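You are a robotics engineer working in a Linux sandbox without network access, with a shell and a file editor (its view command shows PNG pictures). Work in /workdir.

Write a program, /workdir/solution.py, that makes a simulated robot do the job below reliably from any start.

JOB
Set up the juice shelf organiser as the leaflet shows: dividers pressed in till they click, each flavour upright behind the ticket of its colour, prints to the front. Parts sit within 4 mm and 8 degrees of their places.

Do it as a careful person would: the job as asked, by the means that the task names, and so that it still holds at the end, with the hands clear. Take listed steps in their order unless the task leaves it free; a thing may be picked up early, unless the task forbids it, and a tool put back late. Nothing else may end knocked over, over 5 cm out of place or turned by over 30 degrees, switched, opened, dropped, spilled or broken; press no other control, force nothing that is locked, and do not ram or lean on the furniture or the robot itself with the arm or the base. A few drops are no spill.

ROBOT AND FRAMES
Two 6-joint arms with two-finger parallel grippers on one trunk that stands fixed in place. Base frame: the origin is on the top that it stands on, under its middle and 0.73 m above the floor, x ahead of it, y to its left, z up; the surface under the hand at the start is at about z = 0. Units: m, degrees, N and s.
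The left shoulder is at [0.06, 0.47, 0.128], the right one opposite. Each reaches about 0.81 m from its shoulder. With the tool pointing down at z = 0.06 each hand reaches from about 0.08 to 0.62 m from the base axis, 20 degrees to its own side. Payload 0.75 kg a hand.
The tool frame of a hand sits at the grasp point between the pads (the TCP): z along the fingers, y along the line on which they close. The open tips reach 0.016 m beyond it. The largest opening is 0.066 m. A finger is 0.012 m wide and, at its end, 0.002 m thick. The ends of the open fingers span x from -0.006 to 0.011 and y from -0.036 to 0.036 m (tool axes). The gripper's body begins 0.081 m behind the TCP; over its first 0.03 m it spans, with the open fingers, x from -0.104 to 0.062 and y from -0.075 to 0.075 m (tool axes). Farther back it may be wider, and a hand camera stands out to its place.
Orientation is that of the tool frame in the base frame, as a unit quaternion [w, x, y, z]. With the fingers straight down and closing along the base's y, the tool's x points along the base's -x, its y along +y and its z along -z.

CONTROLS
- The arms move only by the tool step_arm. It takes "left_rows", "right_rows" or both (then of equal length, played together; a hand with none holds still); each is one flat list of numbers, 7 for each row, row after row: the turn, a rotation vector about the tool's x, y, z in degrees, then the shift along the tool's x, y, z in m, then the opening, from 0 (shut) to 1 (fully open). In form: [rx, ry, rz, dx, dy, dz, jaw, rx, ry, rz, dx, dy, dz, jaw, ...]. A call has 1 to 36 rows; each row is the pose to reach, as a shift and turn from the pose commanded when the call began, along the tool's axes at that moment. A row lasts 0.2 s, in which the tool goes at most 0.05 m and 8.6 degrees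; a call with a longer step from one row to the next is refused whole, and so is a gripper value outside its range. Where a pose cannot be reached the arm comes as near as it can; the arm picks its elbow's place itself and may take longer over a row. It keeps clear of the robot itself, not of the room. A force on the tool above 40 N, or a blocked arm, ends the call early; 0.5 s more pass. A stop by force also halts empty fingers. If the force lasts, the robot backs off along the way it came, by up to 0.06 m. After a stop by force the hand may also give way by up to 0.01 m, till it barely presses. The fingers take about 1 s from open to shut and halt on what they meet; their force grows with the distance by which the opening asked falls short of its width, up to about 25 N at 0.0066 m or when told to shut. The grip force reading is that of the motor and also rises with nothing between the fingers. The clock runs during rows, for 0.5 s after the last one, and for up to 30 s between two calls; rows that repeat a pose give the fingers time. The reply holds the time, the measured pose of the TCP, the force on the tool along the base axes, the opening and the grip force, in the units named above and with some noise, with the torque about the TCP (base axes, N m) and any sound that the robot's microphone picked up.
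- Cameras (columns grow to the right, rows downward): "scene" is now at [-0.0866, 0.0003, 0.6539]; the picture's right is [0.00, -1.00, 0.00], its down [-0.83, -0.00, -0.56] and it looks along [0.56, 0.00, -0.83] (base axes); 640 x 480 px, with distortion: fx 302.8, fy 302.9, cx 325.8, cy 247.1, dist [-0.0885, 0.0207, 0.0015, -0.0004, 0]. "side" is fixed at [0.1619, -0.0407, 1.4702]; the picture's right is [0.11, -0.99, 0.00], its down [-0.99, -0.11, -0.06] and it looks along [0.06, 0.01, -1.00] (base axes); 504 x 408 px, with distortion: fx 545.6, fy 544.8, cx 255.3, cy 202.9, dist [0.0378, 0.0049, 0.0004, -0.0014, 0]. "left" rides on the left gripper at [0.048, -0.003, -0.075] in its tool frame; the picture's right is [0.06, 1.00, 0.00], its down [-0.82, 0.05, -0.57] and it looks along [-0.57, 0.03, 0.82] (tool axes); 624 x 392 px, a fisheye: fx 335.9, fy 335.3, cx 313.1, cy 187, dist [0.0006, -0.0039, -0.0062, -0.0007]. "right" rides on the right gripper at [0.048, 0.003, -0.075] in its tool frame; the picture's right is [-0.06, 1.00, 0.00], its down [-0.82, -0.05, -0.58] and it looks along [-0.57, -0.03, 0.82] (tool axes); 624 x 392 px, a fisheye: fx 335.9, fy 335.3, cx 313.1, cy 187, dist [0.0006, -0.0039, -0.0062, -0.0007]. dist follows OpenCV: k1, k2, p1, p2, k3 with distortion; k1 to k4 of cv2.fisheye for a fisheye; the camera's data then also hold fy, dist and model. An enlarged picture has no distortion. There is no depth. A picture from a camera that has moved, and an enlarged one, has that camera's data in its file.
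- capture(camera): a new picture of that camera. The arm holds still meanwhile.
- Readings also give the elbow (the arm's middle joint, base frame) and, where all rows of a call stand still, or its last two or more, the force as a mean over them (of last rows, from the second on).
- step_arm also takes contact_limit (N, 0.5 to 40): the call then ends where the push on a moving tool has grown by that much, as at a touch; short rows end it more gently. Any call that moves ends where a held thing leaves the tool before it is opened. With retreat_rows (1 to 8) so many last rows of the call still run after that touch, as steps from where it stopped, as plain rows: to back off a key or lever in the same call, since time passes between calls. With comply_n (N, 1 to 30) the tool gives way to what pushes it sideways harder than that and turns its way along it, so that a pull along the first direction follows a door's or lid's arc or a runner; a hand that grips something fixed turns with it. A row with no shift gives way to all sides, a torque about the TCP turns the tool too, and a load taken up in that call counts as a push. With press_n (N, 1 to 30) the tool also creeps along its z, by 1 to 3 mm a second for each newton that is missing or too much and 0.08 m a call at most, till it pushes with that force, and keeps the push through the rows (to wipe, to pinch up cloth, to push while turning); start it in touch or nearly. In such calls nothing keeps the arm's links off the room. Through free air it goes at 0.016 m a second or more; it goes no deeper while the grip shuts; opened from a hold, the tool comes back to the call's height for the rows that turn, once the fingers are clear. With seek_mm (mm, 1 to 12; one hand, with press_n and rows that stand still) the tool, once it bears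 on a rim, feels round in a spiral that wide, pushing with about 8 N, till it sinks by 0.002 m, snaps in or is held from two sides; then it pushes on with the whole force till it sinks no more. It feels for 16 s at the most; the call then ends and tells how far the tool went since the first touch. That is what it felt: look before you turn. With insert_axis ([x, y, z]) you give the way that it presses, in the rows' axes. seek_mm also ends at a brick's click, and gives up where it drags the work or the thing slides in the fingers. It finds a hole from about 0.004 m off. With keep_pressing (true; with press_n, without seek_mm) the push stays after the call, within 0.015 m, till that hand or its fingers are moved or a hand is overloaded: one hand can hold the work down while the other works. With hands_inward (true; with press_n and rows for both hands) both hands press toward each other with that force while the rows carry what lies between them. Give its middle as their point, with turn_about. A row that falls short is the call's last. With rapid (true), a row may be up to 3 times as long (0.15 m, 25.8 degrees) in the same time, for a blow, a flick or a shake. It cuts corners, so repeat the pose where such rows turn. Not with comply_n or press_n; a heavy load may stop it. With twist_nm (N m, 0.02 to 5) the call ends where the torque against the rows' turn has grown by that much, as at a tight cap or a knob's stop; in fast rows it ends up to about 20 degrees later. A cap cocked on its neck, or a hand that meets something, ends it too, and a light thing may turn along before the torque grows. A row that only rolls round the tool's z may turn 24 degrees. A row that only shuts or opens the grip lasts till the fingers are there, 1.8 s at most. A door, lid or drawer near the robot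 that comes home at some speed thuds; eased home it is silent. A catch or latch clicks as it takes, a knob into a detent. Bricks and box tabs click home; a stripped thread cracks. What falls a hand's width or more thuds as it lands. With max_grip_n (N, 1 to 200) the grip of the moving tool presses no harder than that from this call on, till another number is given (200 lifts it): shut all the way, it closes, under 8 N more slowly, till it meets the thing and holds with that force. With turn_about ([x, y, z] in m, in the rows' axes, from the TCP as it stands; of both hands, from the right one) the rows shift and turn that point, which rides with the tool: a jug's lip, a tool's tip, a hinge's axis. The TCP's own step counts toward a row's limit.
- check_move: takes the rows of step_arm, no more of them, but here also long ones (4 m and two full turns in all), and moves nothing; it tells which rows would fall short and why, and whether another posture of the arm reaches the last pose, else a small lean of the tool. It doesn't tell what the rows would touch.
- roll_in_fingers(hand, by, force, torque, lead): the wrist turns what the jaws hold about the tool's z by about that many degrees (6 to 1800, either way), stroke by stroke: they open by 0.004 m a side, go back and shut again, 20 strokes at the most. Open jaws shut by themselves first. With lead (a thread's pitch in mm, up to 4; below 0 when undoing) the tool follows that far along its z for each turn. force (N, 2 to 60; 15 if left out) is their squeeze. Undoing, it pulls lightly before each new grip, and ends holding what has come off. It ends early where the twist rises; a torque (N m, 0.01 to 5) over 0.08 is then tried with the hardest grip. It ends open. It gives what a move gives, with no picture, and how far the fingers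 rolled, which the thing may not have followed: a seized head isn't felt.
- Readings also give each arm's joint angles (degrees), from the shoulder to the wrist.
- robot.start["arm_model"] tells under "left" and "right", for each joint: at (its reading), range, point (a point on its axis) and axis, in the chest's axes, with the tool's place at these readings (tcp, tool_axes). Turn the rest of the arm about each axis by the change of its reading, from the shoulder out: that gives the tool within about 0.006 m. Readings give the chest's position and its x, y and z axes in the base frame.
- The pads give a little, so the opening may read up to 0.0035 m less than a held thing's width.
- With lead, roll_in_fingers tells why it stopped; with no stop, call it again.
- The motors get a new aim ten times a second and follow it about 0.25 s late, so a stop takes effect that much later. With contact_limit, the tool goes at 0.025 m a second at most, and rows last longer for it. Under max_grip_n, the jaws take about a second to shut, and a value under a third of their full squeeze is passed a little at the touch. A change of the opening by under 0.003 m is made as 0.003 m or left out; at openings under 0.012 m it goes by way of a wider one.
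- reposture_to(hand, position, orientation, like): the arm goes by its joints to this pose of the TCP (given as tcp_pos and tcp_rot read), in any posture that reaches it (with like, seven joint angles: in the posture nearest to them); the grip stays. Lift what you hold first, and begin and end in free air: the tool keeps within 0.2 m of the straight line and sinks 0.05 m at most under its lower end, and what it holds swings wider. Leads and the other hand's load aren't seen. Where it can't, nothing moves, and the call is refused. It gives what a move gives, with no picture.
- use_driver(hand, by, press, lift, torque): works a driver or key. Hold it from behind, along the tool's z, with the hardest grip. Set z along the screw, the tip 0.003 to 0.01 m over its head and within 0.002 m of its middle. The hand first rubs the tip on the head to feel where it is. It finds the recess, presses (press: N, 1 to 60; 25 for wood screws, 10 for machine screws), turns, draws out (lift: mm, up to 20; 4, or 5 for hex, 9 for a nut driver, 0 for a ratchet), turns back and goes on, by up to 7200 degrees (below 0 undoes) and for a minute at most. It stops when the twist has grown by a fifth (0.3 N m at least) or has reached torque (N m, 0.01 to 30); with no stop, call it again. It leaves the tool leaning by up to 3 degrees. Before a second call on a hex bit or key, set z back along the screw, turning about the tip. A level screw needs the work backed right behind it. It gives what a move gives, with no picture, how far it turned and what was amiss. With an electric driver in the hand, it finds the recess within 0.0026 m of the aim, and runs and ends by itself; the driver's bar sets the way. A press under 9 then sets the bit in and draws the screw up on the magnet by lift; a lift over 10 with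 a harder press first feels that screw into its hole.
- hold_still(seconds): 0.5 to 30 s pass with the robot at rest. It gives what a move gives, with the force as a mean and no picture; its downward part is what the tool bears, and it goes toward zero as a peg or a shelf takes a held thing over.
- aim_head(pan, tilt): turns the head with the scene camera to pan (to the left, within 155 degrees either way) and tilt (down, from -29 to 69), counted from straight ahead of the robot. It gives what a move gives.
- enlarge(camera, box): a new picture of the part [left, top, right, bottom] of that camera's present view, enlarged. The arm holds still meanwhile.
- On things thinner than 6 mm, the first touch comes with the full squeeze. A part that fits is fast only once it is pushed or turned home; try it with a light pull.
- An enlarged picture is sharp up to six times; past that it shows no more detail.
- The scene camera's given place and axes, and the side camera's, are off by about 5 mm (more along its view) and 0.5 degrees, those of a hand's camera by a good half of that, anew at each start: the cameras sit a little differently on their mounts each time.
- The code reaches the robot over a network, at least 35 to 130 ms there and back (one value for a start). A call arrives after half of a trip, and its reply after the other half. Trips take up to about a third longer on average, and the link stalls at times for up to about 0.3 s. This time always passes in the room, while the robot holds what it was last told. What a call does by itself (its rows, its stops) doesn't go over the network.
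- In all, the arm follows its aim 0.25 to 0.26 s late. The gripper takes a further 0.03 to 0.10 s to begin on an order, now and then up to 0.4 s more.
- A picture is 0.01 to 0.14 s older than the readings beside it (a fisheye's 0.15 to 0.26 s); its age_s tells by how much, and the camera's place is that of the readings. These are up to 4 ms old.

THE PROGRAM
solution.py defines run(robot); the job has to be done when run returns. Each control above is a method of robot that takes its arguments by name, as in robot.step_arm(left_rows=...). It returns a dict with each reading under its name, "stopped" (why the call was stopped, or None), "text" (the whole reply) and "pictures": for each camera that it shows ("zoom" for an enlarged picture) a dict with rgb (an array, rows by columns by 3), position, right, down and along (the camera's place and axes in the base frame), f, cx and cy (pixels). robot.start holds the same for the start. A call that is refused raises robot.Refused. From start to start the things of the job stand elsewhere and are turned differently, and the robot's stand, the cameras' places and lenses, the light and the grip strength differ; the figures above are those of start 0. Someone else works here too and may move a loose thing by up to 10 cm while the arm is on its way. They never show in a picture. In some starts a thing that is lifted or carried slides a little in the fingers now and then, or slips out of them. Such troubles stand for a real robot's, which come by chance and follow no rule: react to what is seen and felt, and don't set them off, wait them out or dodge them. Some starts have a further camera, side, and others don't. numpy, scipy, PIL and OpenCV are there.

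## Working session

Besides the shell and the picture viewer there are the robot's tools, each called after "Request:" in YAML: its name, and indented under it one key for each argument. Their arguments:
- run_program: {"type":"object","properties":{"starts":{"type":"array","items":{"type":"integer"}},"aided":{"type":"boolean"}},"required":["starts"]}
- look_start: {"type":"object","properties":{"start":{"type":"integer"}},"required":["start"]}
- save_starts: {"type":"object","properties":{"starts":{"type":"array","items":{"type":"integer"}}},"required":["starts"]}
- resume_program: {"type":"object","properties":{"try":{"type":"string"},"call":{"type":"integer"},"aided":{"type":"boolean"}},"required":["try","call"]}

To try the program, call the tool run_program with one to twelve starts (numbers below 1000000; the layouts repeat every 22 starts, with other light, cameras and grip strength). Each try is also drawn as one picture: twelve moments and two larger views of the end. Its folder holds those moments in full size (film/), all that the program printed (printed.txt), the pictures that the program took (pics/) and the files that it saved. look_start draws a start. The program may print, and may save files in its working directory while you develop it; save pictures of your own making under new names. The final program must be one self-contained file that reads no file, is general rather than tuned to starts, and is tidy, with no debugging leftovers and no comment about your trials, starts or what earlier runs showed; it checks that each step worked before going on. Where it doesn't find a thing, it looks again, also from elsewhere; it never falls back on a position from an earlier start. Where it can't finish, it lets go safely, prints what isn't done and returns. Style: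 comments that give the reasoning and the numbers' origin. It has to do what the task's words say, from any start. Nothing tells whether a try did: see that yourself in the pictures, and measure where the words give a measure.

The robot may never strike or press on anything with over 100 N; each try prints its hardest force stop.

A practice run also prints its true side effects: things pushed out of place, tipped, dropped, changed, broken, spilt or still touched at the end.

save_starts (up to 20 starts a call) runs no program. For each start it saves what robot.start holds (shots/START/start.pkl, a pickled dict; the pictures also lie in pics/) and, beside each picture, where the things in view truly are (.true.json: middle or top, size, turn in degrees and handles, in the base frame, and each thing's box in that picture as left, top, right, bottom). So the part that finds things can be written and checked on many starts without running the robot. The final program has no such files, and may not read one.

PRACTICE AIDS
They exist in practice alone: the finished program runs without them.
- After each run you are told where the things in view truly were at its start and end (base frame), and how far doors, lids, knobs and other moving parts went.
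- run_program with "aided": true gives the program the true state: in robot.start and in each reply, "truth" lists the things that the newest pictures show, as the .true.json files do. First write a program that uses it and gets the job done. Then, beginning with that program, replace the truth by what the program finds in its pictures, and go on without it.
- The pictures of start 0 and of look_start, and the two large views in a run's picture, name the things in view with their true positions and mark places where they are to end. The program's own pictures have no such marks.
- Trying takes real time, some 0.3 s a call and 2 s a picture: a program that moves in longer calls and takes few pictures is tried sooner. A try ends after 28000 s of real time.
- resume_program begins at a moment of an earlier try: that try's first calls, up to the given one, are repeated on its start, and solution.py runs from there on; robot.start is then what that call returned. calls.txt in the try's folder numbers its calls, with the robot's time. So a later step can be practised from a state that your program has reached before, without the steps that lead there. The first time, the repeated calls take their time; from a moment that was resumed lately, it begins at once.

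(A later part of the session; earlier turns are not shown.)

```bash
cd /workdir; cat src/f_arm.py; cat exp/hooks.py; cat exp/tail.py
```

```text
# ------------------------------------------------------------------ the arms
# Joint angles are counted as the right arm reads them: waist, shoulder, elbow, forearm roll, wrist bend, tool roll.

UPPER, FORE, HAND = np.array([0.06, 0, 0.3]), 0.3, 0.2  # link lengths, from robot.start["arm_model"]
FULL_OPENING = 66 * MM
PADS = np.array([3.5, 0, 13]) * MM  # where the fingertips bear, in the tool's frame
# The joints' ranges less a few degrees.  The elbow and the wrist stay bent, since they are singular when straight.
LOW, HIGH = np.radians([(-170, -98, 22, -168, 12, -171), (170, 66, 168, 168, 120, 171)])


class Trouble(Exception):
    """A step didn't work out; the table has to be looked at again."""


def links(q):
    """The poses of the upper arm, the forearm, the wrist and the tool, from the shoulder."""
    waist = turn(EZ, q[0])
    upper = waist @ turn(EY, q[1])
    fore = upper @ pose(rot(EY * q[2]), UPPER)
    wrist = fore @ pose(rot(EZ * q[3]), FORE * EZ) @ pose(rot(EY * q[4])) @ shift(z=HAND)
    return upper, fore, wrist, wrist @ turn(EZ, q[5])


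def joints_for(T):
    """The joint angles that put the tool at a pose, or at each of an array of poses, from the shoulder.
    Out of reach, the elbow comes out straight."""
    x, y, z = (T[..., k, 3] - HAND * T[..., k, 2] for k in range(3))
    upper, slant = math.hypot(*UPPER), math.atan2(UPPER[0], UPPER[2])
    bend = np.arccos(np.clip((x * x + y * y + z * z - upper ** 2 - FORE ** 2) / (2 * upper * FORE), -1, 1))
    waist = np.arctan2(y, x)
    pitch = np.arctan2(np.hypot(x, y), z) - np.arctan2(FORE * np.sin(bend), upper + FORE * np.cos(bend)) + bend
    cw, sw, cp, sp = (f(a)[..., None] for a in (waist, pitch) for f in (np.cos, np.sin))
    # The rows of the tool's orientation in the forearm's frame.
    outward = cw * T[..., 0, :3] + sw * T[..., 1, :3]
    u, v, w = cp * outward - sp * T[..., 2, :3], cw * T[..., 1, :3] - sw * T[..., 0, :3], sp * outward + cp * T[..., 2, :3]
    return np.stack([waist, pitch - bend - slant, bend + slant, np.arctan2(v[..., 2], u[..., 2]),
                     np.arccos(np.clip(w[..., 2], -1, 1)), np.arctan2(w[..., 1], -w[..., 0])], -1)


def loads(q, payload=0.0):
    """The moments of the links' weights on each joint, in kg m."""
    upper, fore, wrist, tool = links(q)
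    elbow, centre = fore[:3, 3], apply(tool, -HAND * EZ)
    masses = ((elbow / 2, 0.8), ((elbow + centre) / 2, 0.8), (apply(tool, (-0.02, 0, -0.11)), 0.9),
              (tool[:3, 3], payload))
    hinges = ((0 * EZ, EZ), (0 * EZ, upper[:3, 1]), (elbow, upper[:3, 1]), (centre, fore[:3, 2]),
              (centre, wrist[:3, 1]), (centre, tool[:3, 2]))
    out = np.zeros(6)
    for k, (point, axis) in enumerate(hinges):
        lever = sum(mass * (place - point) for place, mass in masses[min(max(k - 1, 0), 2):])
        out[k] = lever[0] * axis[1] - lever[1] * axis[0]
    return out


def filled_in(path, step):
    return np.vstack([np.linspace(a, b, 2 + int(np.abs(b - a).max() / step))[:-1] for a, b in zip(path, path[1:])] +
                     [path[-1]])


def paced(path, speed):
    """The joint angles for each row along a path, at up to `speed` m/s and easing in and out."""
    fine = filled_in(path, 4 * DEG)
    tools = [links(q)[3] for q in fine]
    # In rows of 0.2 s; turning is paced as if the tool swung a point 0.27 m away.
    along = np.r_[0, np.cumsum([max(d, 0.27 * a) / (0.2 * speed) + 1e-9 for d, a in map(apart, tools, tools[1:])])]
    count = math.ceil(along[-1]) + 3
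    pace = np.minimum(np.minimum(np.arange(1, count + 1) / 2, (np.arange(count, 0, -1) / 4) ** 1.5), 1)
    stops = along[-1] * np.cumsum(pace) / pace.sum()
    return np.array([np.interp(stops, along, column) for column in fine.T]).T


def hand_bodies(T, opening):
    fingers = [Body(FINGERS[side], T @ shift(y=side * opening / 2)) for side in (-1, 1)]
    return fingers + [Body(PALM, T, margin=3 * MM)]


class Arm:
    """One arm: where its tool truly is for given readings, and how to bring the readings to wanted values."""
    # How far the motors give under a moment (per kg m), and half of the dead band that friction makes.
    SAG = np.radians([0, 1.7, 0.85, 4, 4, 10])
    BAND = np.radians([0.12, 0.95, 0.4, 0.13, 0.2, 0.2])
    # Spreads of the unknowns: the joints' zeros, the shoulder's place and lean, the links' bending, the tool's seat.
    SPREAD = np.r_[[3 * DEG] * 6, 12 * MM, 12 * MM, 4 * MM, [0.3 * DEG] * 2, [0.8 * DEG] * 4, [MM] * 3, [0.3 * DEG] * 2]

    def __init__(self, robot, hand):
        self.robot, self.hand, self.side = robot, hand, 1 if hand == "left" else -1
        self.shoulder = shift(*np.add(robot.start["arm_model"][hand]["point"][1], robot.start["chest position"]))
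        self.errors, self.sightings = np.zeros(len(self.SPREAD)), []
        self.local = np.eye(4)  # what the last picture showed the model to be off by
        self.camera_error = np.eye(4)
        self.jaw, self.clicked = 1.0, False
        self.held = self.grip = None
        self.way_out = []  # poses that lead back into free air
        self.lead = np.c_[np.zeros(6), self.BAND]  # for each joint: a steady offset, and the dead band
        self.doubt = np.array([np.diag([(0.3 * band) ** 2] * 2) for band in self.BAND])
        self.way = np.zeros(6)
        self.take(robot.start)
        self.aim, self.in_step = self.read, False
        self.fisheye = robot.start["pictures"][hand]
        self.fisheye_mount = inv(self.read) @ camera_pose(self.fisheye)

    def take(self, reply):
        self.reply = reply
        self.clicked |= any(line.startswith("heard") and ("snap" in line or "click" in line)
                            for line in reply["text"].splitlines())
        self.read = pose(Rotation.from_quat(np.roll(reply[self.hand + "_tcp_rot"], -1)).as_matrix(),
                         reply[self.hand + "_tcp_pos"])
        self.q = joints_for(inv(self.shoulder) @ self.read)
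        self.opening = reply[self.hand + "_gripper_width"]

    # -- the model

    def parts(self, errors=None):
        e = self.errors if errors is None else errors
        base = self.shoulder @ pose(rot((e[9], e[10], 0)), e[6:9])
        return base, e[:6], np.r_[0, e[11:15], 0], pose(rot((e[18], e[19], 0)), e[15:18])

    def modelled(self, q, errors=None):
        base, zeros, bending, seat = self.parts(errors)
        return base @ links(q + zeros + bending * loads(q))[3] @ seat

    def tool_at(self, q):
        return self.local @ self.modelled(q)

    @property
    def T(self):
        return self.tool_at(self.q)

    def joints(self, T):
        """The readings at which the tool is truly at T, or None if they are out of range."""
        base, zeros, bending, seat = self.parts()
        true = joints_for(inv(self.local @ base) @ T @ inv(seat))
        q = true - zeros - bending * loads(true - zeros)
        return q if (q >= LOW).all() and (q <= HIGH).all() and true[2] > LOW[2] - 3 * DEG else None

    def spare(self, poses):
        """For an array of the tool's poses, about how far the joints are from the ends of their ranges."""
        base, zeros, _, _ = self.parts()
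        true = joints_for(inv(base) @ poses)
        return np.minimum(np.minimum(true - zeros - LOW, HIGH - true + zeros).min(-1), true[..., 2] - LOW[2] + 3 * DEG)

    def learn(self, q, T, covariance):
        """Adds a sighting of the tool at T for the readings q, and fits the model to all sightings."""
        floor = np.diag([0.25 * MM] * 3 + [0.08 * DEG] * 3) ** 2  # what the model can't describe
        self.sightings.append((q, T, np.linalg.cholesky(np.linalg.inv(covariance + floor)).T))

        def misfit(x):
            return np.concatenate([x] + [W @ between(T, self.modelled(q, x * self.SPREAD)) for q, T, W in self.sightings])

        self.errors = least_squares(misfit, self.errors / self.SPREAD, loss="soft_l1", f_scale=2, max_nfev=12).x * self.SPREAD
        self.local = np.eye(4)

    def arm_bodies(self, q):
        base, zeros, _, _ = self.parts()
        return [Body(shape, base @ T, margin=8 * MM) for shape, T in zip((UPPER_ARM, FOREARM, WRIST), links(q + zeros))]

    def bodies(self):
        """All of the arm as it is now, with its pedestal and what it holds."""
        pedestal = Body(PEDESTAL, shift(*self.parts()[0][:2, 3]), margin=3 * MM)
        load = [self.load.at(self.T @ self.load.T)] if self.held else []
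        return [pedestal] + self.arm_bodies(self.q) + hand_bodies(self.T, self.opening) + load

    @property
    def load(self):
        """What it holds, in the tool's frame."""
        return self.held and self.held.at(inv(self.grip.tool))

    # -- moving

    def aim_for(self, q, way, push=0.0):
        """The pose to command so that the joints come to rest at q, having moved the given way (-1 to 1).
        A push (N) counts as a load that pulls up.  Merely aiming lower would shove outward with half of it."""
        payload = (0.2 if self.held and self.held.shape is CARTON else 0.0) - push / 9.81
        return self.shoulder @ links(q - self.SAG * loads(q, payload) + self.lead[:, 0] + self.lead[:, 1] * way)[3]

    def play(self, aims, **options):
        """Commands the poses, one to a row, and returns why it was stopped, if it was."""
        steps = [self.aim]
        for T in aims:
            d = between(steps[-1], T)
            count = math.ceil(max(np.linalg.norm(d[:3]) / 0.048, np.linalg.norm(d[3:]) / (8.3 * DEG), 1))
            steps += [nudge(T, d * (k + 1 - count) / count) for k in range(count)]
        for first in range(1, len(steps), 36):
            moves = [inv(self.aim) @ T for T in steps[first:first + 36]]
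            rows = [float(x) for D in moves for x in (*rotvec(D) / DEG, *D[:3, 3], self.jaw)]
            self.take(self.robot.step_arm(**{self.hand + "_rows": rows}, **options))
            self.aim = steps[first + len(moves) - 1]
            if self.reply["stopped"] or "press_n" in options:
                # The robot has changed its commanded pose by an unknown amount; the readings are the best guess.
                self.way = np.zeros(6)
                self.aim, self.in_step = self.aim_for(self.q, self.way), False
                self.doubt[:, 0, 0] += self.BAND ** 2
                return self.reply["stopped"]
        return None

    def reposture(self, q):
        """Goes by the joints, which also makes the robot's commanded pose known again."""
        self.lead[:, 0], self.way = 0, np.zeros(6)
        T = self.aim_for(q, self.way)
        like = np.insert(np.degrees(q) * [-self.side, 1, 1, -self.side, 1, -self.side], 2, 0)
        self.take(self.robot.reposture_to(hand=self.hand, position=T[:3, 3].tolist(), like=like.tolist(),
                                          orientation=np.roll(Rotation.from_matrix(T[:3, :3]).as_quat(), 1).tolist()))
        self.aim, self.in_step = T, not self.reply["stopped"]

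    def follow(self, *legs, speed=0.18, free=True, push=None, **options):
        """Moves along paths of joint angles.  Each joint is led by its dead band while it moves, and let go to the
        band's middle at the end, or it would creep on.  In free air the lead is learned from where it ends.
        With a push (N) the tool isn't let go, but ends bearing straight down that hard."""
        start, aims, last = self.q, [], self.q
        for q in [q for leg, first in zip(legs, [start] + [leg[-1] for leg in legs]) for q in paced([first, *leg], speed)]:
            self.way, last = np.clip(self.way + (q - last) / (0.03 * DEG), -1, 1), q
            aims.append(self.aim_for(q, self.way))
        way = self.way
        if push is None:
            self.way = np.zeros(6)
            aims += aims[-1:] * 2 + [self.aim_for(last, self.way)]
        else:
            aims += [self.aim_for(last, way, push * share) for share in (0.25, 0.5, 0.75, 1, 1)]
        stopped = self.play(aims, **options)
        if stopped:
            raise Trouble(stopped)
        for k in np.flatnonzero(np.abs(way) > 0.99) if free else ():
            self.doubt[k, 0, 0] += (self.BAND[k] * min(0.25, 0.06 + 0.5 * np.abs(last - start).max())) ** 2
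            h = np.array([1, way[k]])
            gain = self.doubt[k] @ h / (h @ self.doubt[k] @ h + (0.02 * DEG + 0.04 * self.BAND[k]) ** 2)
            self.lead[k] += gain * np.clip(last[k] - self.q[k], -self.BAND[k], self.BAND[k])
            self.lead[k, 1] = np.clip(self.lead[k, 1], 0.3 * self.BAND[k], 1.8 * self.BAND[k])
            self.doubt[k] -= np.outer(gain, h @ self.doubt[k])

    def line(self, T, start=None):
        """The joint path of a straight move to T, or None if some of it is out of reach."""
        start = self.T if start is None else start
        d = between(start, T)
        count = 1 + int(max(np.linalg.norm(d[:3]) / 0.012, np.linalg.norm(d[3:]) / (6 * DEG)))
        path = [self.joints(nudge(start, d * (k + 1) / count)) for k in range(count)]
        if any(q is None for q in path) or np.abs(np.diff(path, axis=0)).max(initial=0) > 40 * DEG:
            return None
        return path

    def go(self, *poses, **options):
        """Straight moves from pose to pose."""
        legs = [self.line(T, start) for start, T in zip((self.T,) + poses, poses)]
        if not all(legs):
            raise Trouble(f"the {self.hand} arm can't reach")
        self.follow(*legs, **options)

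    def settle(self, T, within=MM):
        """Corrects the tool's place till the readings put it at T; height counts half.  Each move scatters by
        about 0.6 mm, so there is no use in asking for less."""
        for _ in range(4):
            d, q = between(self.T, T), self.joints(T)
            if q is None or np.linalg.norm(d[:3] * [1, 1, 0.5]) < within and np.linalg.norm(d[3:]) < 0.5 * DEG:
                break
            self.follow([q], speed=0.05)

    def fingers(self, opening, newtons=200):
        self.jaw = float(np.clip(opening / FULL_OPENING, 0, 1))
        self.play([self.aim] * 2, max_grip_n=newtons)

    # -- its camera

    def picture(self, point=None, radius=0.0):
        """An enlarged picture around a point, or of the widest square.  Its rig is the tool, as the model has it."""
        height, width = self.fisheye["rgb"].shape[:2]
        middle, half = np.array([width, height]) / 2, height / 2
        if point is not None:
            c = apply(inv(self.T @ self.camera_error @ self.fisheye_mount), point)
            # In a fisheye, the distance from the middle of the picture is the angle from its axis.
            middle = (unit(c[:2]) * math.atan2(math.hypot(*c[:2]), c[2]) * self.fisheye["f"] +
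                      [self.fisheye["cx"], self.fisheye["cy"]])
            half = np.clip(math.atan2(radius, np.linalg.norm(c)) * self.fisheye["f"], 60, half)
        zoom = self.robot.enlarge(camera=self.hand, box=box_around(middle, half, half, width, height))["pictures"]["zoom"]
        # The joints creep, and the camera's place is a fresh reading of them.
        self.q = joints_for(inv(self.shoulder) @ camera_pose(zoom) @ inv(self.fisheye_mount))
        return View(zoom["rgb"], zoom["f"], (zoom["cx"], zoom["cy"]), Rig(self.modelled(self.q)),
                    self.camera_error @ self.fisheye_mount)


def box_around(middle, half_width, half_height, width, height):
    u, v = np.clip(middle, (half_width, half_height), (width - half_width, height - half_height))
    return [round(float(x)) for x in (u - half_width, v - half_height, u + half_width, v + half_height)]
# ---- dev only: pickling of shapes and views
import pickle,os,sys,time,traceback
_SH={k:v for k,v in list(globals().items()) if isinstance(v,Shape)}; _SH.update({'F-1':FINGERS[-1],'F1':FINGERS[1]})
class Pk(pickle.Pickler):
    def persistent_id(s,o):
        if isinstance(o,Shape): return next(('S',k) for k,v in _SH.items() if v is o)
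        if type(o).__name__=='Proxy': return ('R',0)
        if isinstance(o,type) and o.__name__ in globals() and globals()[o.__name__] is o and o.__module__ not in('builtins','collections','numpy'): return ('C',o.__name__)
class Upk(pickle.Unpickler):
    robot=None
    def persistent_load(s,p): return _SH[p[1]] if p[0]=='S' else globals()[p[1]] if p[0]=='C' else s.robot
def _vstate(v): return dict(v.__dict__,made={})
View.__getstate__=_vstate
def dump(o,f):
    with open(f,'wb') as h: Pk(h).dump(o)
def undump(f,robot=None):
    u=Upk(open(f,'rb')); u.robot=robot; return u.load()
def overlay(view,bodies,others,s=1.0):
    im=cv2.resize((255*(view.rgb/255.)**.6).astype(np.uint8)[:,:,::-1].copy(),None,fx=s,fy=s,interpolation=cv2.INTER_CUBIC)
    for b in bodies:
        l=Outline(view,b,others,gap=4,most=3000)
        if len(l):
            for uv,k in zip(l.uv,l.met()): cv2.circle(im,tuple(int(round(x*16)) for x in ((uv+.5)*s-.5)),14,(0,255,0) if k>.4 else (0,0,255),-1,cv2.LINE_AA,4)
    return im
# ---- dev only: logging
class Proxy:
    def __init__(s,r,n=0): s.r=r; s.n=n; s.start=r.start; s.Refused=r.Refused; s.t=0; s.truth=[]
    def __getattr__(s,k):
        f=getattr(s.r,k)
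        def call(**a):
            s.n+=1
            try: out=f(**a)
            except s.Refused as e: L('REFUSED',k,str(e)[:300]); raise
            s.t=out.get('time',s.t); s.truth=out.get('truth') or s.truth
            if out.get('stopped'): L('STOPPED',k,out['stopped'][:200])
            for l in out['text'].splitlines():
                if l.startswith('heard'): L(l[:80])
            return out
        return call
def L(*a):
    with open('log.txt','a') as h: h.write('%d %.0f '%(R.n,R.t)+' '.join('%.2f'%x if isinstance(x,float) else str(x) for x in a)+'\n')
def V(d): return '['+' '.join('%.1f'%x for x in d)+']'
def D6(A,B): return V(between(np.eye(4),inv(A)@B)/np.array([MM]*3+[DEG]*3))
def shot(tag,views,bodies,others):
    for k,v in enumerate(views): cv2.imwrite(f'dbg/{R.n:04d}_{tag}{k}.jpg',overlay(v,bodies,others))
def hook(cls,name):
    def deco(g):
        f=getattr(cls,name); setattr(cls,name,lambda *a,**k:g(f,*a,**k))
    return deco
def true_in_deck(body):
    d=[t for t in R.truth if t['name']=='lane deck']; c=[t for t in R.truth if np.linalg.norm(np.array(t.get('centre',[9,9,9]))-body.middle)<.02]
    if not d or not c: return ''
    D=flat_pose(*d[0]['centre'][:2],0,d[0]['yaw']*DEG)
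    return 'TRUE '+V(apply(inv(D),c[0]['centre'])/MM)+' yaw %.0f tilt %s'%(wrap((c[0]['yaw']-d[0]['yaw'])*DEG)/DEG,c[0].get('tilt'))
@hook(World,'look')
def _(f,W,arm,flat=None,point=None):
    T=flat and flat.T; pic=Arm.picture
    def keep(*a): W.last=pic(*a); return W.last
    Arm.picture=keep
    try: v=f(W,arm,flat,point)
    except Trouble:
        dump((W.last,W.bodies(),flat),f'dbg/{R.n:04d}_lookfail.pkl'); shot('lookfail',[W.last],[flat],W.bodies()); raise
    finally: Arm.picture=pic
    if flat: L(' look',flat.name,D6(T,flat.T),'local',D6(arm.modelled(arm.q),arm.T),'sup %.2f %d'%support([v],flat,W.bodies(),1.6))
    return v
@hook(World,'look_at')
def _(f,W,arm,b):
    T=b.T
    try: return f(W,arm,b)
    finally:
        L(' look_at',b.name,D6(T,b.T),'share %.2f'%evidence([W.last],b.at(b.T),W.bodies(b))[1]); shot('at',[W.last],[b],W.bodies()); dump((W.last,W.bodies(b),b,T),f'dbg/{R.n:04d}_at.pkl')
@hook(World,'look_in_hand')
def _(f,W,arm,views):
    g=arm.grip; s=f(W,arm,views); b=arm.held
    L(' in_hand',b.name,D6(inv(g.tool),inv(arm.grip.tool)),'share',s,'views',len(views),'open %.1f'%(arm.opening/MM)); shot('hand',views,[b],W.bodies()); dump((views,W.bodies(),b,arm.T,g),f'dbg/{R.n:04d}_hand.pkl')
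    return s
@hook(Job,'grip')
def _(f,J,arm,b,g,o,over):
    L('grip',arm.hand,b.name,V(b.middle/MM),'at',V(apply(g.tool,PADS)/MM),'w %.0f lean %.0f open %.0f'%(g.width/MM,180-tilt_of(b.T@g.tool)/DEG,o/MM))
    try: return f(J,arm,b,g,o,over)
    finally: L(' gripped %.1f'%(arm.opening/MM),D6(b.T@g.tool,arm.T))
GOAL=[None]
@hook(Arm,'follow')
def _(f,arm,*legs,**k):
    try: return f(arm,*legs,**k)
    finally:
        G=GOAL[0]
        if G is not None and k.get('push') is not None: L('   f',k['push'],D6(G,arm.T@inv(arm.grip.tool)),V(arm.reply[arm.hand+'_force']))
@hook(Job,'lower')
def _(f,J,arm,goal,way,depth):
    GOAL[0]=goal
    try: r=f(J,arm,goal,way,depth)
    finally: GOAL[0]=None
    pass; L(' lower',arm.held.name,r,V(goal[:3,3]/MM),'lean %.0f'%(180-tilt_of(arm.T)/DEG),D6(goal,arm.T@inv(arm.grip.tool))); return r
@hook(Job,'check')
def _(f,J,arm,seat,b):
    try: return f(J,arm,seat,b)
    finally:
        d,a=seat.error(J.world.deck,b); L(' check',seat.name,seat.part is b,'%.1f mm %.1f deg'%(d/MM,a/DEG),true_in_deck(b)); shot('check',[J.world.last],[b,J.world.deck],J.world.bodies())
@hook(World,'survey')
def _(f,W):
    try: return f(W)
    finally:
        L('survey missing',[b.name for b in W.missing]); shot('survey',[W.table],W.bodies(),W.bodies()); dump((W.table,W.bodies()),f'dbg/{R.n:04d}_survey.pkl')
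@hook(World,'first_survey')
def _(f,W):
    f(W); L('first missing',[b.name for b in W.missing],W.lanes,[b.tint for b in W.things if b.shape is TICKET]); shot('survey',[W.table],W.bodies(),W.bodies())
@hook(World,'calibrate')
def _(f,W,arm):
    f(W,arm); L('calibrated',arm.hand,len(arm.sightings),V(arm.errors[:6]/DEG),'cam',D6(np.eye(4),arm.camera_error))
@hook(Job,'to_do')
def _(f,J):
    if sys._getframe(2).f_code.co_name=='work':
        t,J.world.table=J.world.table,None; fl,J.planner.failures=J.planner.failures,collections.Counter()
        dump(J,f'snap/{R.n}.pkl'); J.world.table=t; J.planner.failures=fl; L('-- snap')
        if time.time()-T0>LIMIT or STOP_AT and f(J)[0].name==STOP_AT: raise SystemError('dev limit')
    return f(J)
_print=print
def print(*a): L('PRINT',*a); _print(*a)
_run=run
def run(robot):
    global R,T0
    T0=time.time(); os.makedirs('dbg',exist_ok=True); os.makedirs('snap',exist_ok=True); R=Proxy(robot,int(os.path.basename(RESUME)[:-4]) if RESUME else 0)
    try:
        if RESUME:
            cv2.setNumThreads(1); J=undump(RESUME,R); J.work(); print('Not done:',[s.name for s in J.to_do()])
        else: _run(R)
    except Exception: L(traceback.format_exc()); _print(traceback.format_exc()[-500:])
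    import resource; _print('calls',R.n,'robot %.0f s wall %.0f s mem %d MB'%(R.t,time.time()-T0,resource.getrusage(0).ru_maxrss/1024))
```

```bash
cd /workdir; cat src/h_world.py
```

```text
# ------------------------------------------------------------------ what is known of the table


def pointing_down(x, y, z, yaw=0.0):
    return flat_pose(x, y, z, yaw) @ turn(EY, math.pi)


class Head:
    """The scene camera.  It is aimed once, so that its pose can be learned."""

    def __init__(self, robot):
        self.robot = robot
        robot.aim_head(pan=0, tilt=58)  # from the top's near edge to the leaflet's head
        self.wide = robot.capture(camera="scene")["pictures"]["scene"]
        self.nominal = camera_pose(self.wide)
        self.rig = Rig(self.nominal)

    def enlarged(self, box):
        zoom = self.robot.enlarge(camera="scene", box=box)["pictures"]["zoom"]
        return View(zoom["rgb"], zoom["f"], (zoom["cx"], zoom["cy"]), self.rig, inv(self.nominal) @ camera_pose(zoom))

    def picture(self, point, radius):
        c = apply(inv(self.rig.T), point)
        xy, (k1, k2) = c[:2] / c[2], self.wide["dist"][:2]
        uv = xy * (1 + k1 * (xy @ xy) + k2 * (xy @ xy) ** 2) * self.wide["f"] + [self.wide["cx"], self.wide["cy"]]
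        half = min(200, max(40, radius / c[2] * self.wide["f"]))
        return self.enlarged(box_around(uv, 4 * half / 3, half, *self.wide["rgb"].shape[1::-1]))

    def whole_table(self):
        """Twelve enlarged pictures as one; those in the middle come first and set the brightness."""
        cells = sorted(itertools.product(range(4), range(3)), key=lambda c: abs(c[0] - 1.5) + 0.6 * abs(c[1] - 1))
        tiles = [self.enlarged([34 + 144 * i, 70 + 108 * j, 184 + 144 * i, 182 + 108 * j]) for i, j in cells]
        return reproject(tiles, self.rig, np.eye(4), 1100, (1100, 660), (2200, 1210))


class World:
    """The robot, and where the things are believed to be."""

    def __init__(self, robot):
        self.arms = [Arm(robot, "left"), Arm(robot, "right")]
        for arm in self.arms:
            arm.reposture(arm.joints(self.parking(arm)))
        self.head = Head(robot)
        # The head's post leans back from its foot by 12 degrees or more.
        self.fixed = [Body(POST_FOOT, np.eye(4), margin=5 * MM), Body(POST, shift(x=6 * MM) @ turn(EY, -12 * DEG), margin=8 * MM)]
        self.deck = self.tray = self.board = self.leaflet = self.table = None
        self.things, self.lanes = [], FLAVOURS
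        self.missing = [Body(CARTON, None, name + " carton", name) for name in FLAVOURS * 2]
        self.missing += [Body(STOP, None, "back stop", "stop") for _ in LANES]

    @property
    def flats(self):
        return [body for body in (self.deck, self.tray, self.board) if body]

    def bodies(self, *without):
        return [b for b in self.flats + [self.leaflet] + self.things if b and b not in without]

    def robot_bodies(self):
        return [body for arm in self.arms for body in arm.bodies()] + self.fixed[:1]

    def other(self, arm):
        return self.arms[arm is self.arms[0]]

    def space(self, arm):
        return Space(arm, self.bodies() + self.fixed + self.other(arm).bodies())

    def own_space(self, arm, *without):
        """The space that an arm will have when the other is parked."""
        return Space(arm, self.bodies(*without) + self.fixed + self.other(arm).bodies()[:1])

    def move_flat(self, flat, T):
        for body in self.things:
            if body.on is flat:
                body.T = T @ inv(flat.T) @ body.T
        flat.T = T

    def add(self, body):
        body.on = next((flat for flat in self.flats if level_at(body.middle, [flat]) > 0), None)
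        self.things.append(body)

    def lose(self, body):
        self.things = [b for b in self.things if b is not body]
        self.missing.append(body)

    # -- moving about

    def travel(self, arm, T, margin=15 * MM):
        goal, space, opening = arm.joints(T), self.space(arm), max(arm.opening, arm.jaw * FULL_OPENING)
        for least in (margin, margin / 2) if goal is not None else ():
            legs = space.route(arm.q, goal, opening, arm.load, least)
            if legs:
                arm.local = np.eye(4) if apart(arm.T, T)[0] > 0.05 else arm.local
                return arm.follow(*legs)
        raise Trouble(f"no clear way for the {arm.hand} hand")

    @staticmethod
    def parking(arm):
        """Out to the side, where the arm hides nothing of the table from the head."""
        return pointing_down(0.27, 0.48 * arm.side, 0.28)

    def park(self, arm):
        if apart(arm.T, self.parking(arm))[0] > 0.03:
            self.travel(arm, self.parking(arm))
        if not arm.in_step:
            arm.reposture(arm.q)

    # -- looking with the head

    def picture_table(self):
        for arm in self.arms:
            self.park(arm)
        self.table = None
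        self.table = self.head.whole_table()
        self.table.blockers = self.robot_bodies()
        return self.table

    def first_survey(self):
        view = self.picture_table()
        deck = find_deck(view)
        tray, board = find_tray_and_board(view, [deck[1]])
        if min(deck[0], tray[0]) < 0.45:
            raise Trouble("can't make out the deck and the tray")
        level_camera(view, [fit for fit in (deck, tray, board) if fit and fit[0] > 0.55])
        self.deck, self.tray, self.board = deck[1], Body(TRAY, tray[1].T, "tray"), board and board[1]
        self.leaflet = find_leaflet(view, self.flats)[1]
        self.leaflet.margin = 3 * MM
        self.fixed.append(Body(WALL, level_part(self.leaflet.T), margin=0.01))
        for body in stock_on(self.tray.T):
            self.add(body)
        self.search(view)
        # A ticket's colour is in the band along its top; the leaflet's view from above shows each lane's.
        tickets = [body for body in self.things if body.shape is TICKET]
        bands = [patch_on(ticket.T, (-22, 22), -2.4, (33, 42)) for ticket in tickets]
        for ticket, name in zip(tickets, flavours_at(view, bands, self.things)):
            ticket.name, ticket.tint = name + " ticket", name
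        panels = [patch_on(self.leaflet.T, (x - 7, x + 7), -0.5, (42, 68)) for x in (125, 151.5, 178)]
        self.lanes = flavours_at(view, panels, self.things)
        view.made.clear()

    def search(self, view):
        """Looks for the things that are missing."""
        for shape in (CARTON, STOP):
            wanted = [body.tint for body in self.missing if body.shape is shape]
            for found in find_loose(view, wanted, self.bodies(), self.bodies() if shape is STOP else self.flats):
                body = next(b for b in self.missing if b.shape is shape and b.tint == found.tint)
                self.missing.remove(body)
                body.T = found.T
                self.add(body)
                if shape is CARTON:
                    turn_dot_back(view, body, self.bodies())

    def survey(self):
        """Checks that each thing is where it is believed to be, and looks for those that aren't."""
        view = self.picture_table()
        for flat in self.flats:
            others = self.bodies(flat)
            share, found, loose = best_fit(view, flat.shape, [flat.T], others, flat.name, (6, 4, 3, 3))
            if share < 0.6:
                others = [b for b in others if b.on is not flat]
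                share, found, loose = max((share, found, loose), find_again(view, flat, others), key=lambda f: f[0])
            if share > 0.4:
                self.move_flat(flat, moved_for(view, found, loose.T))
        for body in list(self.things):
            trial, others = body.at(body.T), self.bodies(body)
            if seen_share(view, body, others) > 0.35:
                align([view], [trial], others, [trial], [near_to(trial, body.T, 2 * MM, 1.5 * DEG)], (6, 4, 3, 3), 250)
                if evidence([view], trial, others)[1] < 0.15:
                    self.lose(body)
        self.search(view)
        view.made.clear()

    # -- looking with a hand

    def fix_rig(self, view, flat, spread):
        """Fits the camera's pose to a flat thing and the parts that stand in its slots.  Returns whether it could."""
        others, guess = self.bodies(), view.rig.T
        seen = [flat] + [b for b in self.things if b.on is flat and b.shape in (DIVIDER, TICKET) and tilt_of(b.T) < DEG]

        def tried(T):
            view.rig.T = T
            align([view], seen, others, [view.rig], [near_to(view.rig, guess, *spread)], (10, 6, 4, 3, 3), 400)
            share, count = support([view], flat, others, 1.6)
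            return share * (count > 25), view.rig.T

        found = [tried(guess)]
        if found[0][0] < 0.8:
            view.rig.T = guess
            cameras = slide(view, seen, others, 70, np.radians([-2, 0, 2]), (0.98, 1, 1.02), 4)
            found += [tried(camera @ inv(view.mount)) for camera in cameras]
        share, T = max(found, key=lambda f: f[0])
        view.rig.T = T if share > 0.58 else guess
        return share > 0.58

    def look(self, arm, flat=None, point=None):
        """A picture from the hand.  A flat thing in it tells the tool's height and lean, and where that thing lies."""
        view = arm.picture(point, 1.0)
        modelled, arm.local = view.rig.T, np.eye(4)
        view.blockers = hand_bodies(modelled, arm.opening)[:2] + arm.bodies()[7:]
        if flat:
            if not self.fix_rig(view, flat, ((6 * MM, 6 * MM, 2 * MM), (0.3 * DEG, 0.3 * DEG, 2 * DEG))):
                raise Trouble(f"the {flat.name} isn't where it was")
            T = level_part(modelled @ inv(view.rig.T) @ flat.T)
            view.rig.T = T @ inv(flat.T) @ view.rig.T
            self.move_flat(flat, T)
            arm.local = view.rig.T @ inv(modelled)
        view.blockers = hand_bodies(arm.T, arm.opening)[:2]
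        return view

    def head_view(self, point, flat):
        """The head's close view of a place by a flat thing, as a list that is empty if it can't be matched to that."""
        view = self.head.picture(point, 0.1).on(Rig(self.head.rig.T))
        view.blockers = self.robot_bodies()
        matched = self.fix_rig(view, flat, (3 * MM, (0.1 * DEG, 0.1 * DEG, 0.5 * DEG)))
        view.blockers = [body for arm in self.arms for body in arm.bodies()[:7]]
        return [view] if matched else []

    def look_at(self, arm, body):
        """Finds a thing's pose from close by, before the hand goes for it."""
        slotted = body.on and body.shape in (DIVIDER, TICKET) and tilt_of(body.T) < 5 * DEG
        view = self.look(arm, body.on if slotted or body.on is self.deck else None, body.middle)
        was, others = body.T, self.bodies(body)
        if slotted:
            share = best_of([view], body, [was], others, lambda b: [near_to(b, was, 0.6 * MM, 0.5 * DEG)], (6, 4, 3, 3))
        else:
            share = self.refit(view, body)
        if share < 0.3:
            self.lose(body)
            raise Trouble(f"the {body.name} isn't where it was")
        if body.shape is CARTON:
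            turn_dot_back(view, body, others)

    def refit(self, view, body):
        """Fits a loose thing that is within 2 cm or so of its believed pose."""
        was, others = body.T, self.bodies(body)

        def beliefs(trial):
            return [near_to(trial, trial.T, 10 * MM, 6 * DEG), rests(trial, others, 1.5 * MM)]

        reach = min(150, 0.025 * view.f / np.linalg.norm(body.middle - view.T[:3, 3]))
        cameras = slide(view, [body], others, reach, np.radians([-6, -3, 0, 3, 6]), (0.94, 0.97, 1, 1.03, 1.06), 4)
        share = best_of([view], body, [was] + [view.T @ inv(camera) @ was for camera in cameras], others, beliefs)
        tipped = [nudge(body.T, np.r_[0, 0, 0, s * axis * 4 * DEG]) for axis in body.T[:3, :2].T for s in (-1, 1)]
        top = apply(body.T, body.shape.corners.max(0) * EZ)
        tipped = [shift(*top - apply(T, body.shape.corners.max(0) * EZ)) @ T for T in tipped]
        return best_of([view], body, [body.T] + tipped, others, beliefs) if share < 0.6 else share

    def look_in_hand(self, arm, views):
        """Finds how the held thing sits in the fingers.  It may have swung about the pads or slid down."""
        T, body, soft = arm.T, arm.held, arm.held.shape is CARTON
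        pads, was = T @ shift(*PADS), T @ inv(arm.grip.tool)
        squeeze = 1 - np.abs(arm.grip.tool[:3, 1]) * (1 - arm.opening / (arm.grip.width + 0.5 * MM))
        seen = Body(carton_shape(squeeze) if soft else body.shape, was)

        def beliefs(slack):
            # The pads hold a plate square to them; a carton gives.
            spread = np.array([slack * MM, 0.5 * MM, slack * MM, (1.0 if soft else 0.3) * DEG, slack * DEG, 0.5 * DEG])
            return lambda trial: [([trial], lambda P: between(np.eye(4), inv(pads) @ P @ inv(was) @ pads) / spread)]

        def slid(angles, drops):
            return [shift(z=-drop * MM) @ pads @ turn(EY, a * DEG) @ inv(pads) @ was for a in angles for drop in drops]

        share = best_of(views, seen, [was], self.bodies(), beliefs(1.0))
        for starts in (slid((0, -3, 3), (-3, 0, 3)), slid((0, -6, 6, -11, 11, -17, 17, -24, 24), (0, 5, 10))):
            trial = seen.at(was)
            better = best_of(views, trial, starts, self.bodies(), beliefs(5.0))
            if better > share + 0.05:
                share, seen = better, trial
            if share > 0.55:
                break
        if share > 0.2:
            arm.grip = arm.grip._replace(tool=inv(seen.T) @ T)
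        return share

    # -- learning the arms

    def viewpoints(self, arm, target, count):
        """Postures, as unlike as can be, from which the hand's camera sees a point from above the cartons."""
        space, found = self.space(arm), []
        sight = unit([-0.42, 0, 1])  # a line of sight that passes between the open fingertips
        outward = unit((target - arm.shoulder[:3, 3]) * [1, 1, 0])
        for distance in (0.29, 0.34, 0.4):
            for yaw, lean, aside in itertools.product(range(0, 360, 30), (-20, 0, 20, 35), (-20, 0, 20)):
                R = rot(np.cross(outward, EZ) * lean * DEG + outward * aside * DEG) @ pointing_down(0, 0, 0, yaw * DEG)[:3, :3]
                T = pose(R, target - R @ (distance * sight + arm.fisheye_mount[:3, 3]))
                q = arm.joints(T)
                if q is not None and T[2, 3] > TALLEST + 0.06 and (R @ sight)[2] < -0.7 and space.gap(q, FULL_OPENING) > 0.029:
                    found.append(q)
            if len(found) > 8 * count:
                break
        found = np.reshape(found, (-1, 6))
        chosen = [found[np.abs(found[:, 3:] - [0, 1.5, 0]).sum(1).argmin()]] if len(found) else []
        while len(chosen) < min(count, len(found)):
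            gaps = np.linalg.norm((found[:, None] - chosen) * [1, 1, 1, 1, 1, 0.3], axis=2).min(1)
            chosen.append(found[gaps.argmax()])
        return sorted(chosen, key=lambda q: q[5] * np.sign(np.mean(chosen, axis=0)[5] - arm.q[5] + 1e-6))

    def sight_camera(self, arm, view, anchor):
        """Finds the tool's pose from one of its pictures of a flat thing, for the arm's model."""
        guess, known = view.rig.T, len(arm.sightings)
        seen = [b for b in self.bodies(self.leaflet) if b is anchor or known == 0]
        reach, rolls = (170, np.arange(-8, 9, 2)) if known == 0 else (60, np.arange(-4, 5, 2))
        best = (0.0, None, None)
        for camera in slide(view, seen, self.bodies(), reach, np.radians(rolls), (0.92, 0.96, 1, 1.04, 1.08), 3):
            view.rig.T = camera @ inv(view.mount)
            beliefs = [near_to(view.rig, guess, 0.02, 4 * DEG)]
            align([view], seen, self.bodies(), [view.rig], beliefs, (16, 10, 6), most=300)
            covariance = align([view], [anchor], self.bodies(), [view.rig], beliefs, (4, 3, 3))
            share, count = support([view], anchor, self.bodies())
            best = max(best, (share * (count > 100), view.rig.T, covariance), key=lambda b: b[0])
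        share, T, covariance = best
        if share > 0.6:
            if anchor is not self.deck:
                # Only the height and the tilt count in full: the head can't place it exactly beside the deck.
                lever = np.cross(EZ, T[:3, 3] - anchor.T[:3, 3])
                loose = np.array([np.r_[4 * MM * EX, 0, 0, 0], np.r_[4 * MM * EY, 0, 0, 0], np.r_[lever, EZ] * 0.5 * DEG])
                covariance = covariance + loose.T @ loose
            return T, covariance
        return None

    def seat_camera(self, arm, views):
        """Finds how the camera sits on the hand, from the open fingers.  They alone stay sharp in the mean picture."""
        here = shift(z=1)  # any place off the top will do
        mean = np.mean([view.rgb for view in views], axis=0).astype(np.uint8)
        view = View(mean, views[0].f, views[0].centre, Rig(here), inv(arm.camera_error) @ views[0].mount)
        fingers = hand_bodies(here, arm.opening)[:2]
        found = []
        for camera in slide(view, fingers, fingers, 60, (-0.01, 0, 0.01), np.arange(0.88, 1.16, 0.02), 3):
            view.rig.T = camera @ inv(view.mount)
            align([view], fingers, fingers, [view.rig], [near_to(view.rig, here, 6 * MM, 0.4 * DEG)], (12, 6, 3, 3, 3))
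            found.append((sum(support([view], finger, fingers)[0] for finger in fingers), view.rig.T))
        arm.camera_error = inv(here) @ max(found, key=lambda f: f[0])[1]

    def calibrate(self, arm):
        """The readings are some degrees off.  Pictures of the deck and of the nearer plate tell by how much."""
        arm.fingers(FULL_OPENING)
        plate = min(self.flats[1:], key=lambda body: np.linalg.norm(body.middle - arm.shoulder[:3, 3]))
        shots = []
        for anchor, count in ((self.deck, 4), (plate, 2)):
            for q in self.viewpoints(arm, anchor.middle, count):
                self.travel(arm, arm.tool_at(q), 0.028)
                shots.append((arm.picture(), arm.q, anchor))
        self.seat_camera(arm, [view for view, _, _ in shots])
        for view, q, anchor in shots:
            view.rig.T, view.mount = arm.modelled(q), arm.camera_error @ view.mount
            view.blockers = hand_bodies(view.rig.T, arm.opening)[:2]
            sighting = self.sight_camera(arm, view, anchor)
            if sighting:
                arm.learn(q, *sighting)
        if len(arm.sightings) < 3:
            raise Trouble(f"the {arm.hand} hand's camera doesn't make out the deck")
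```

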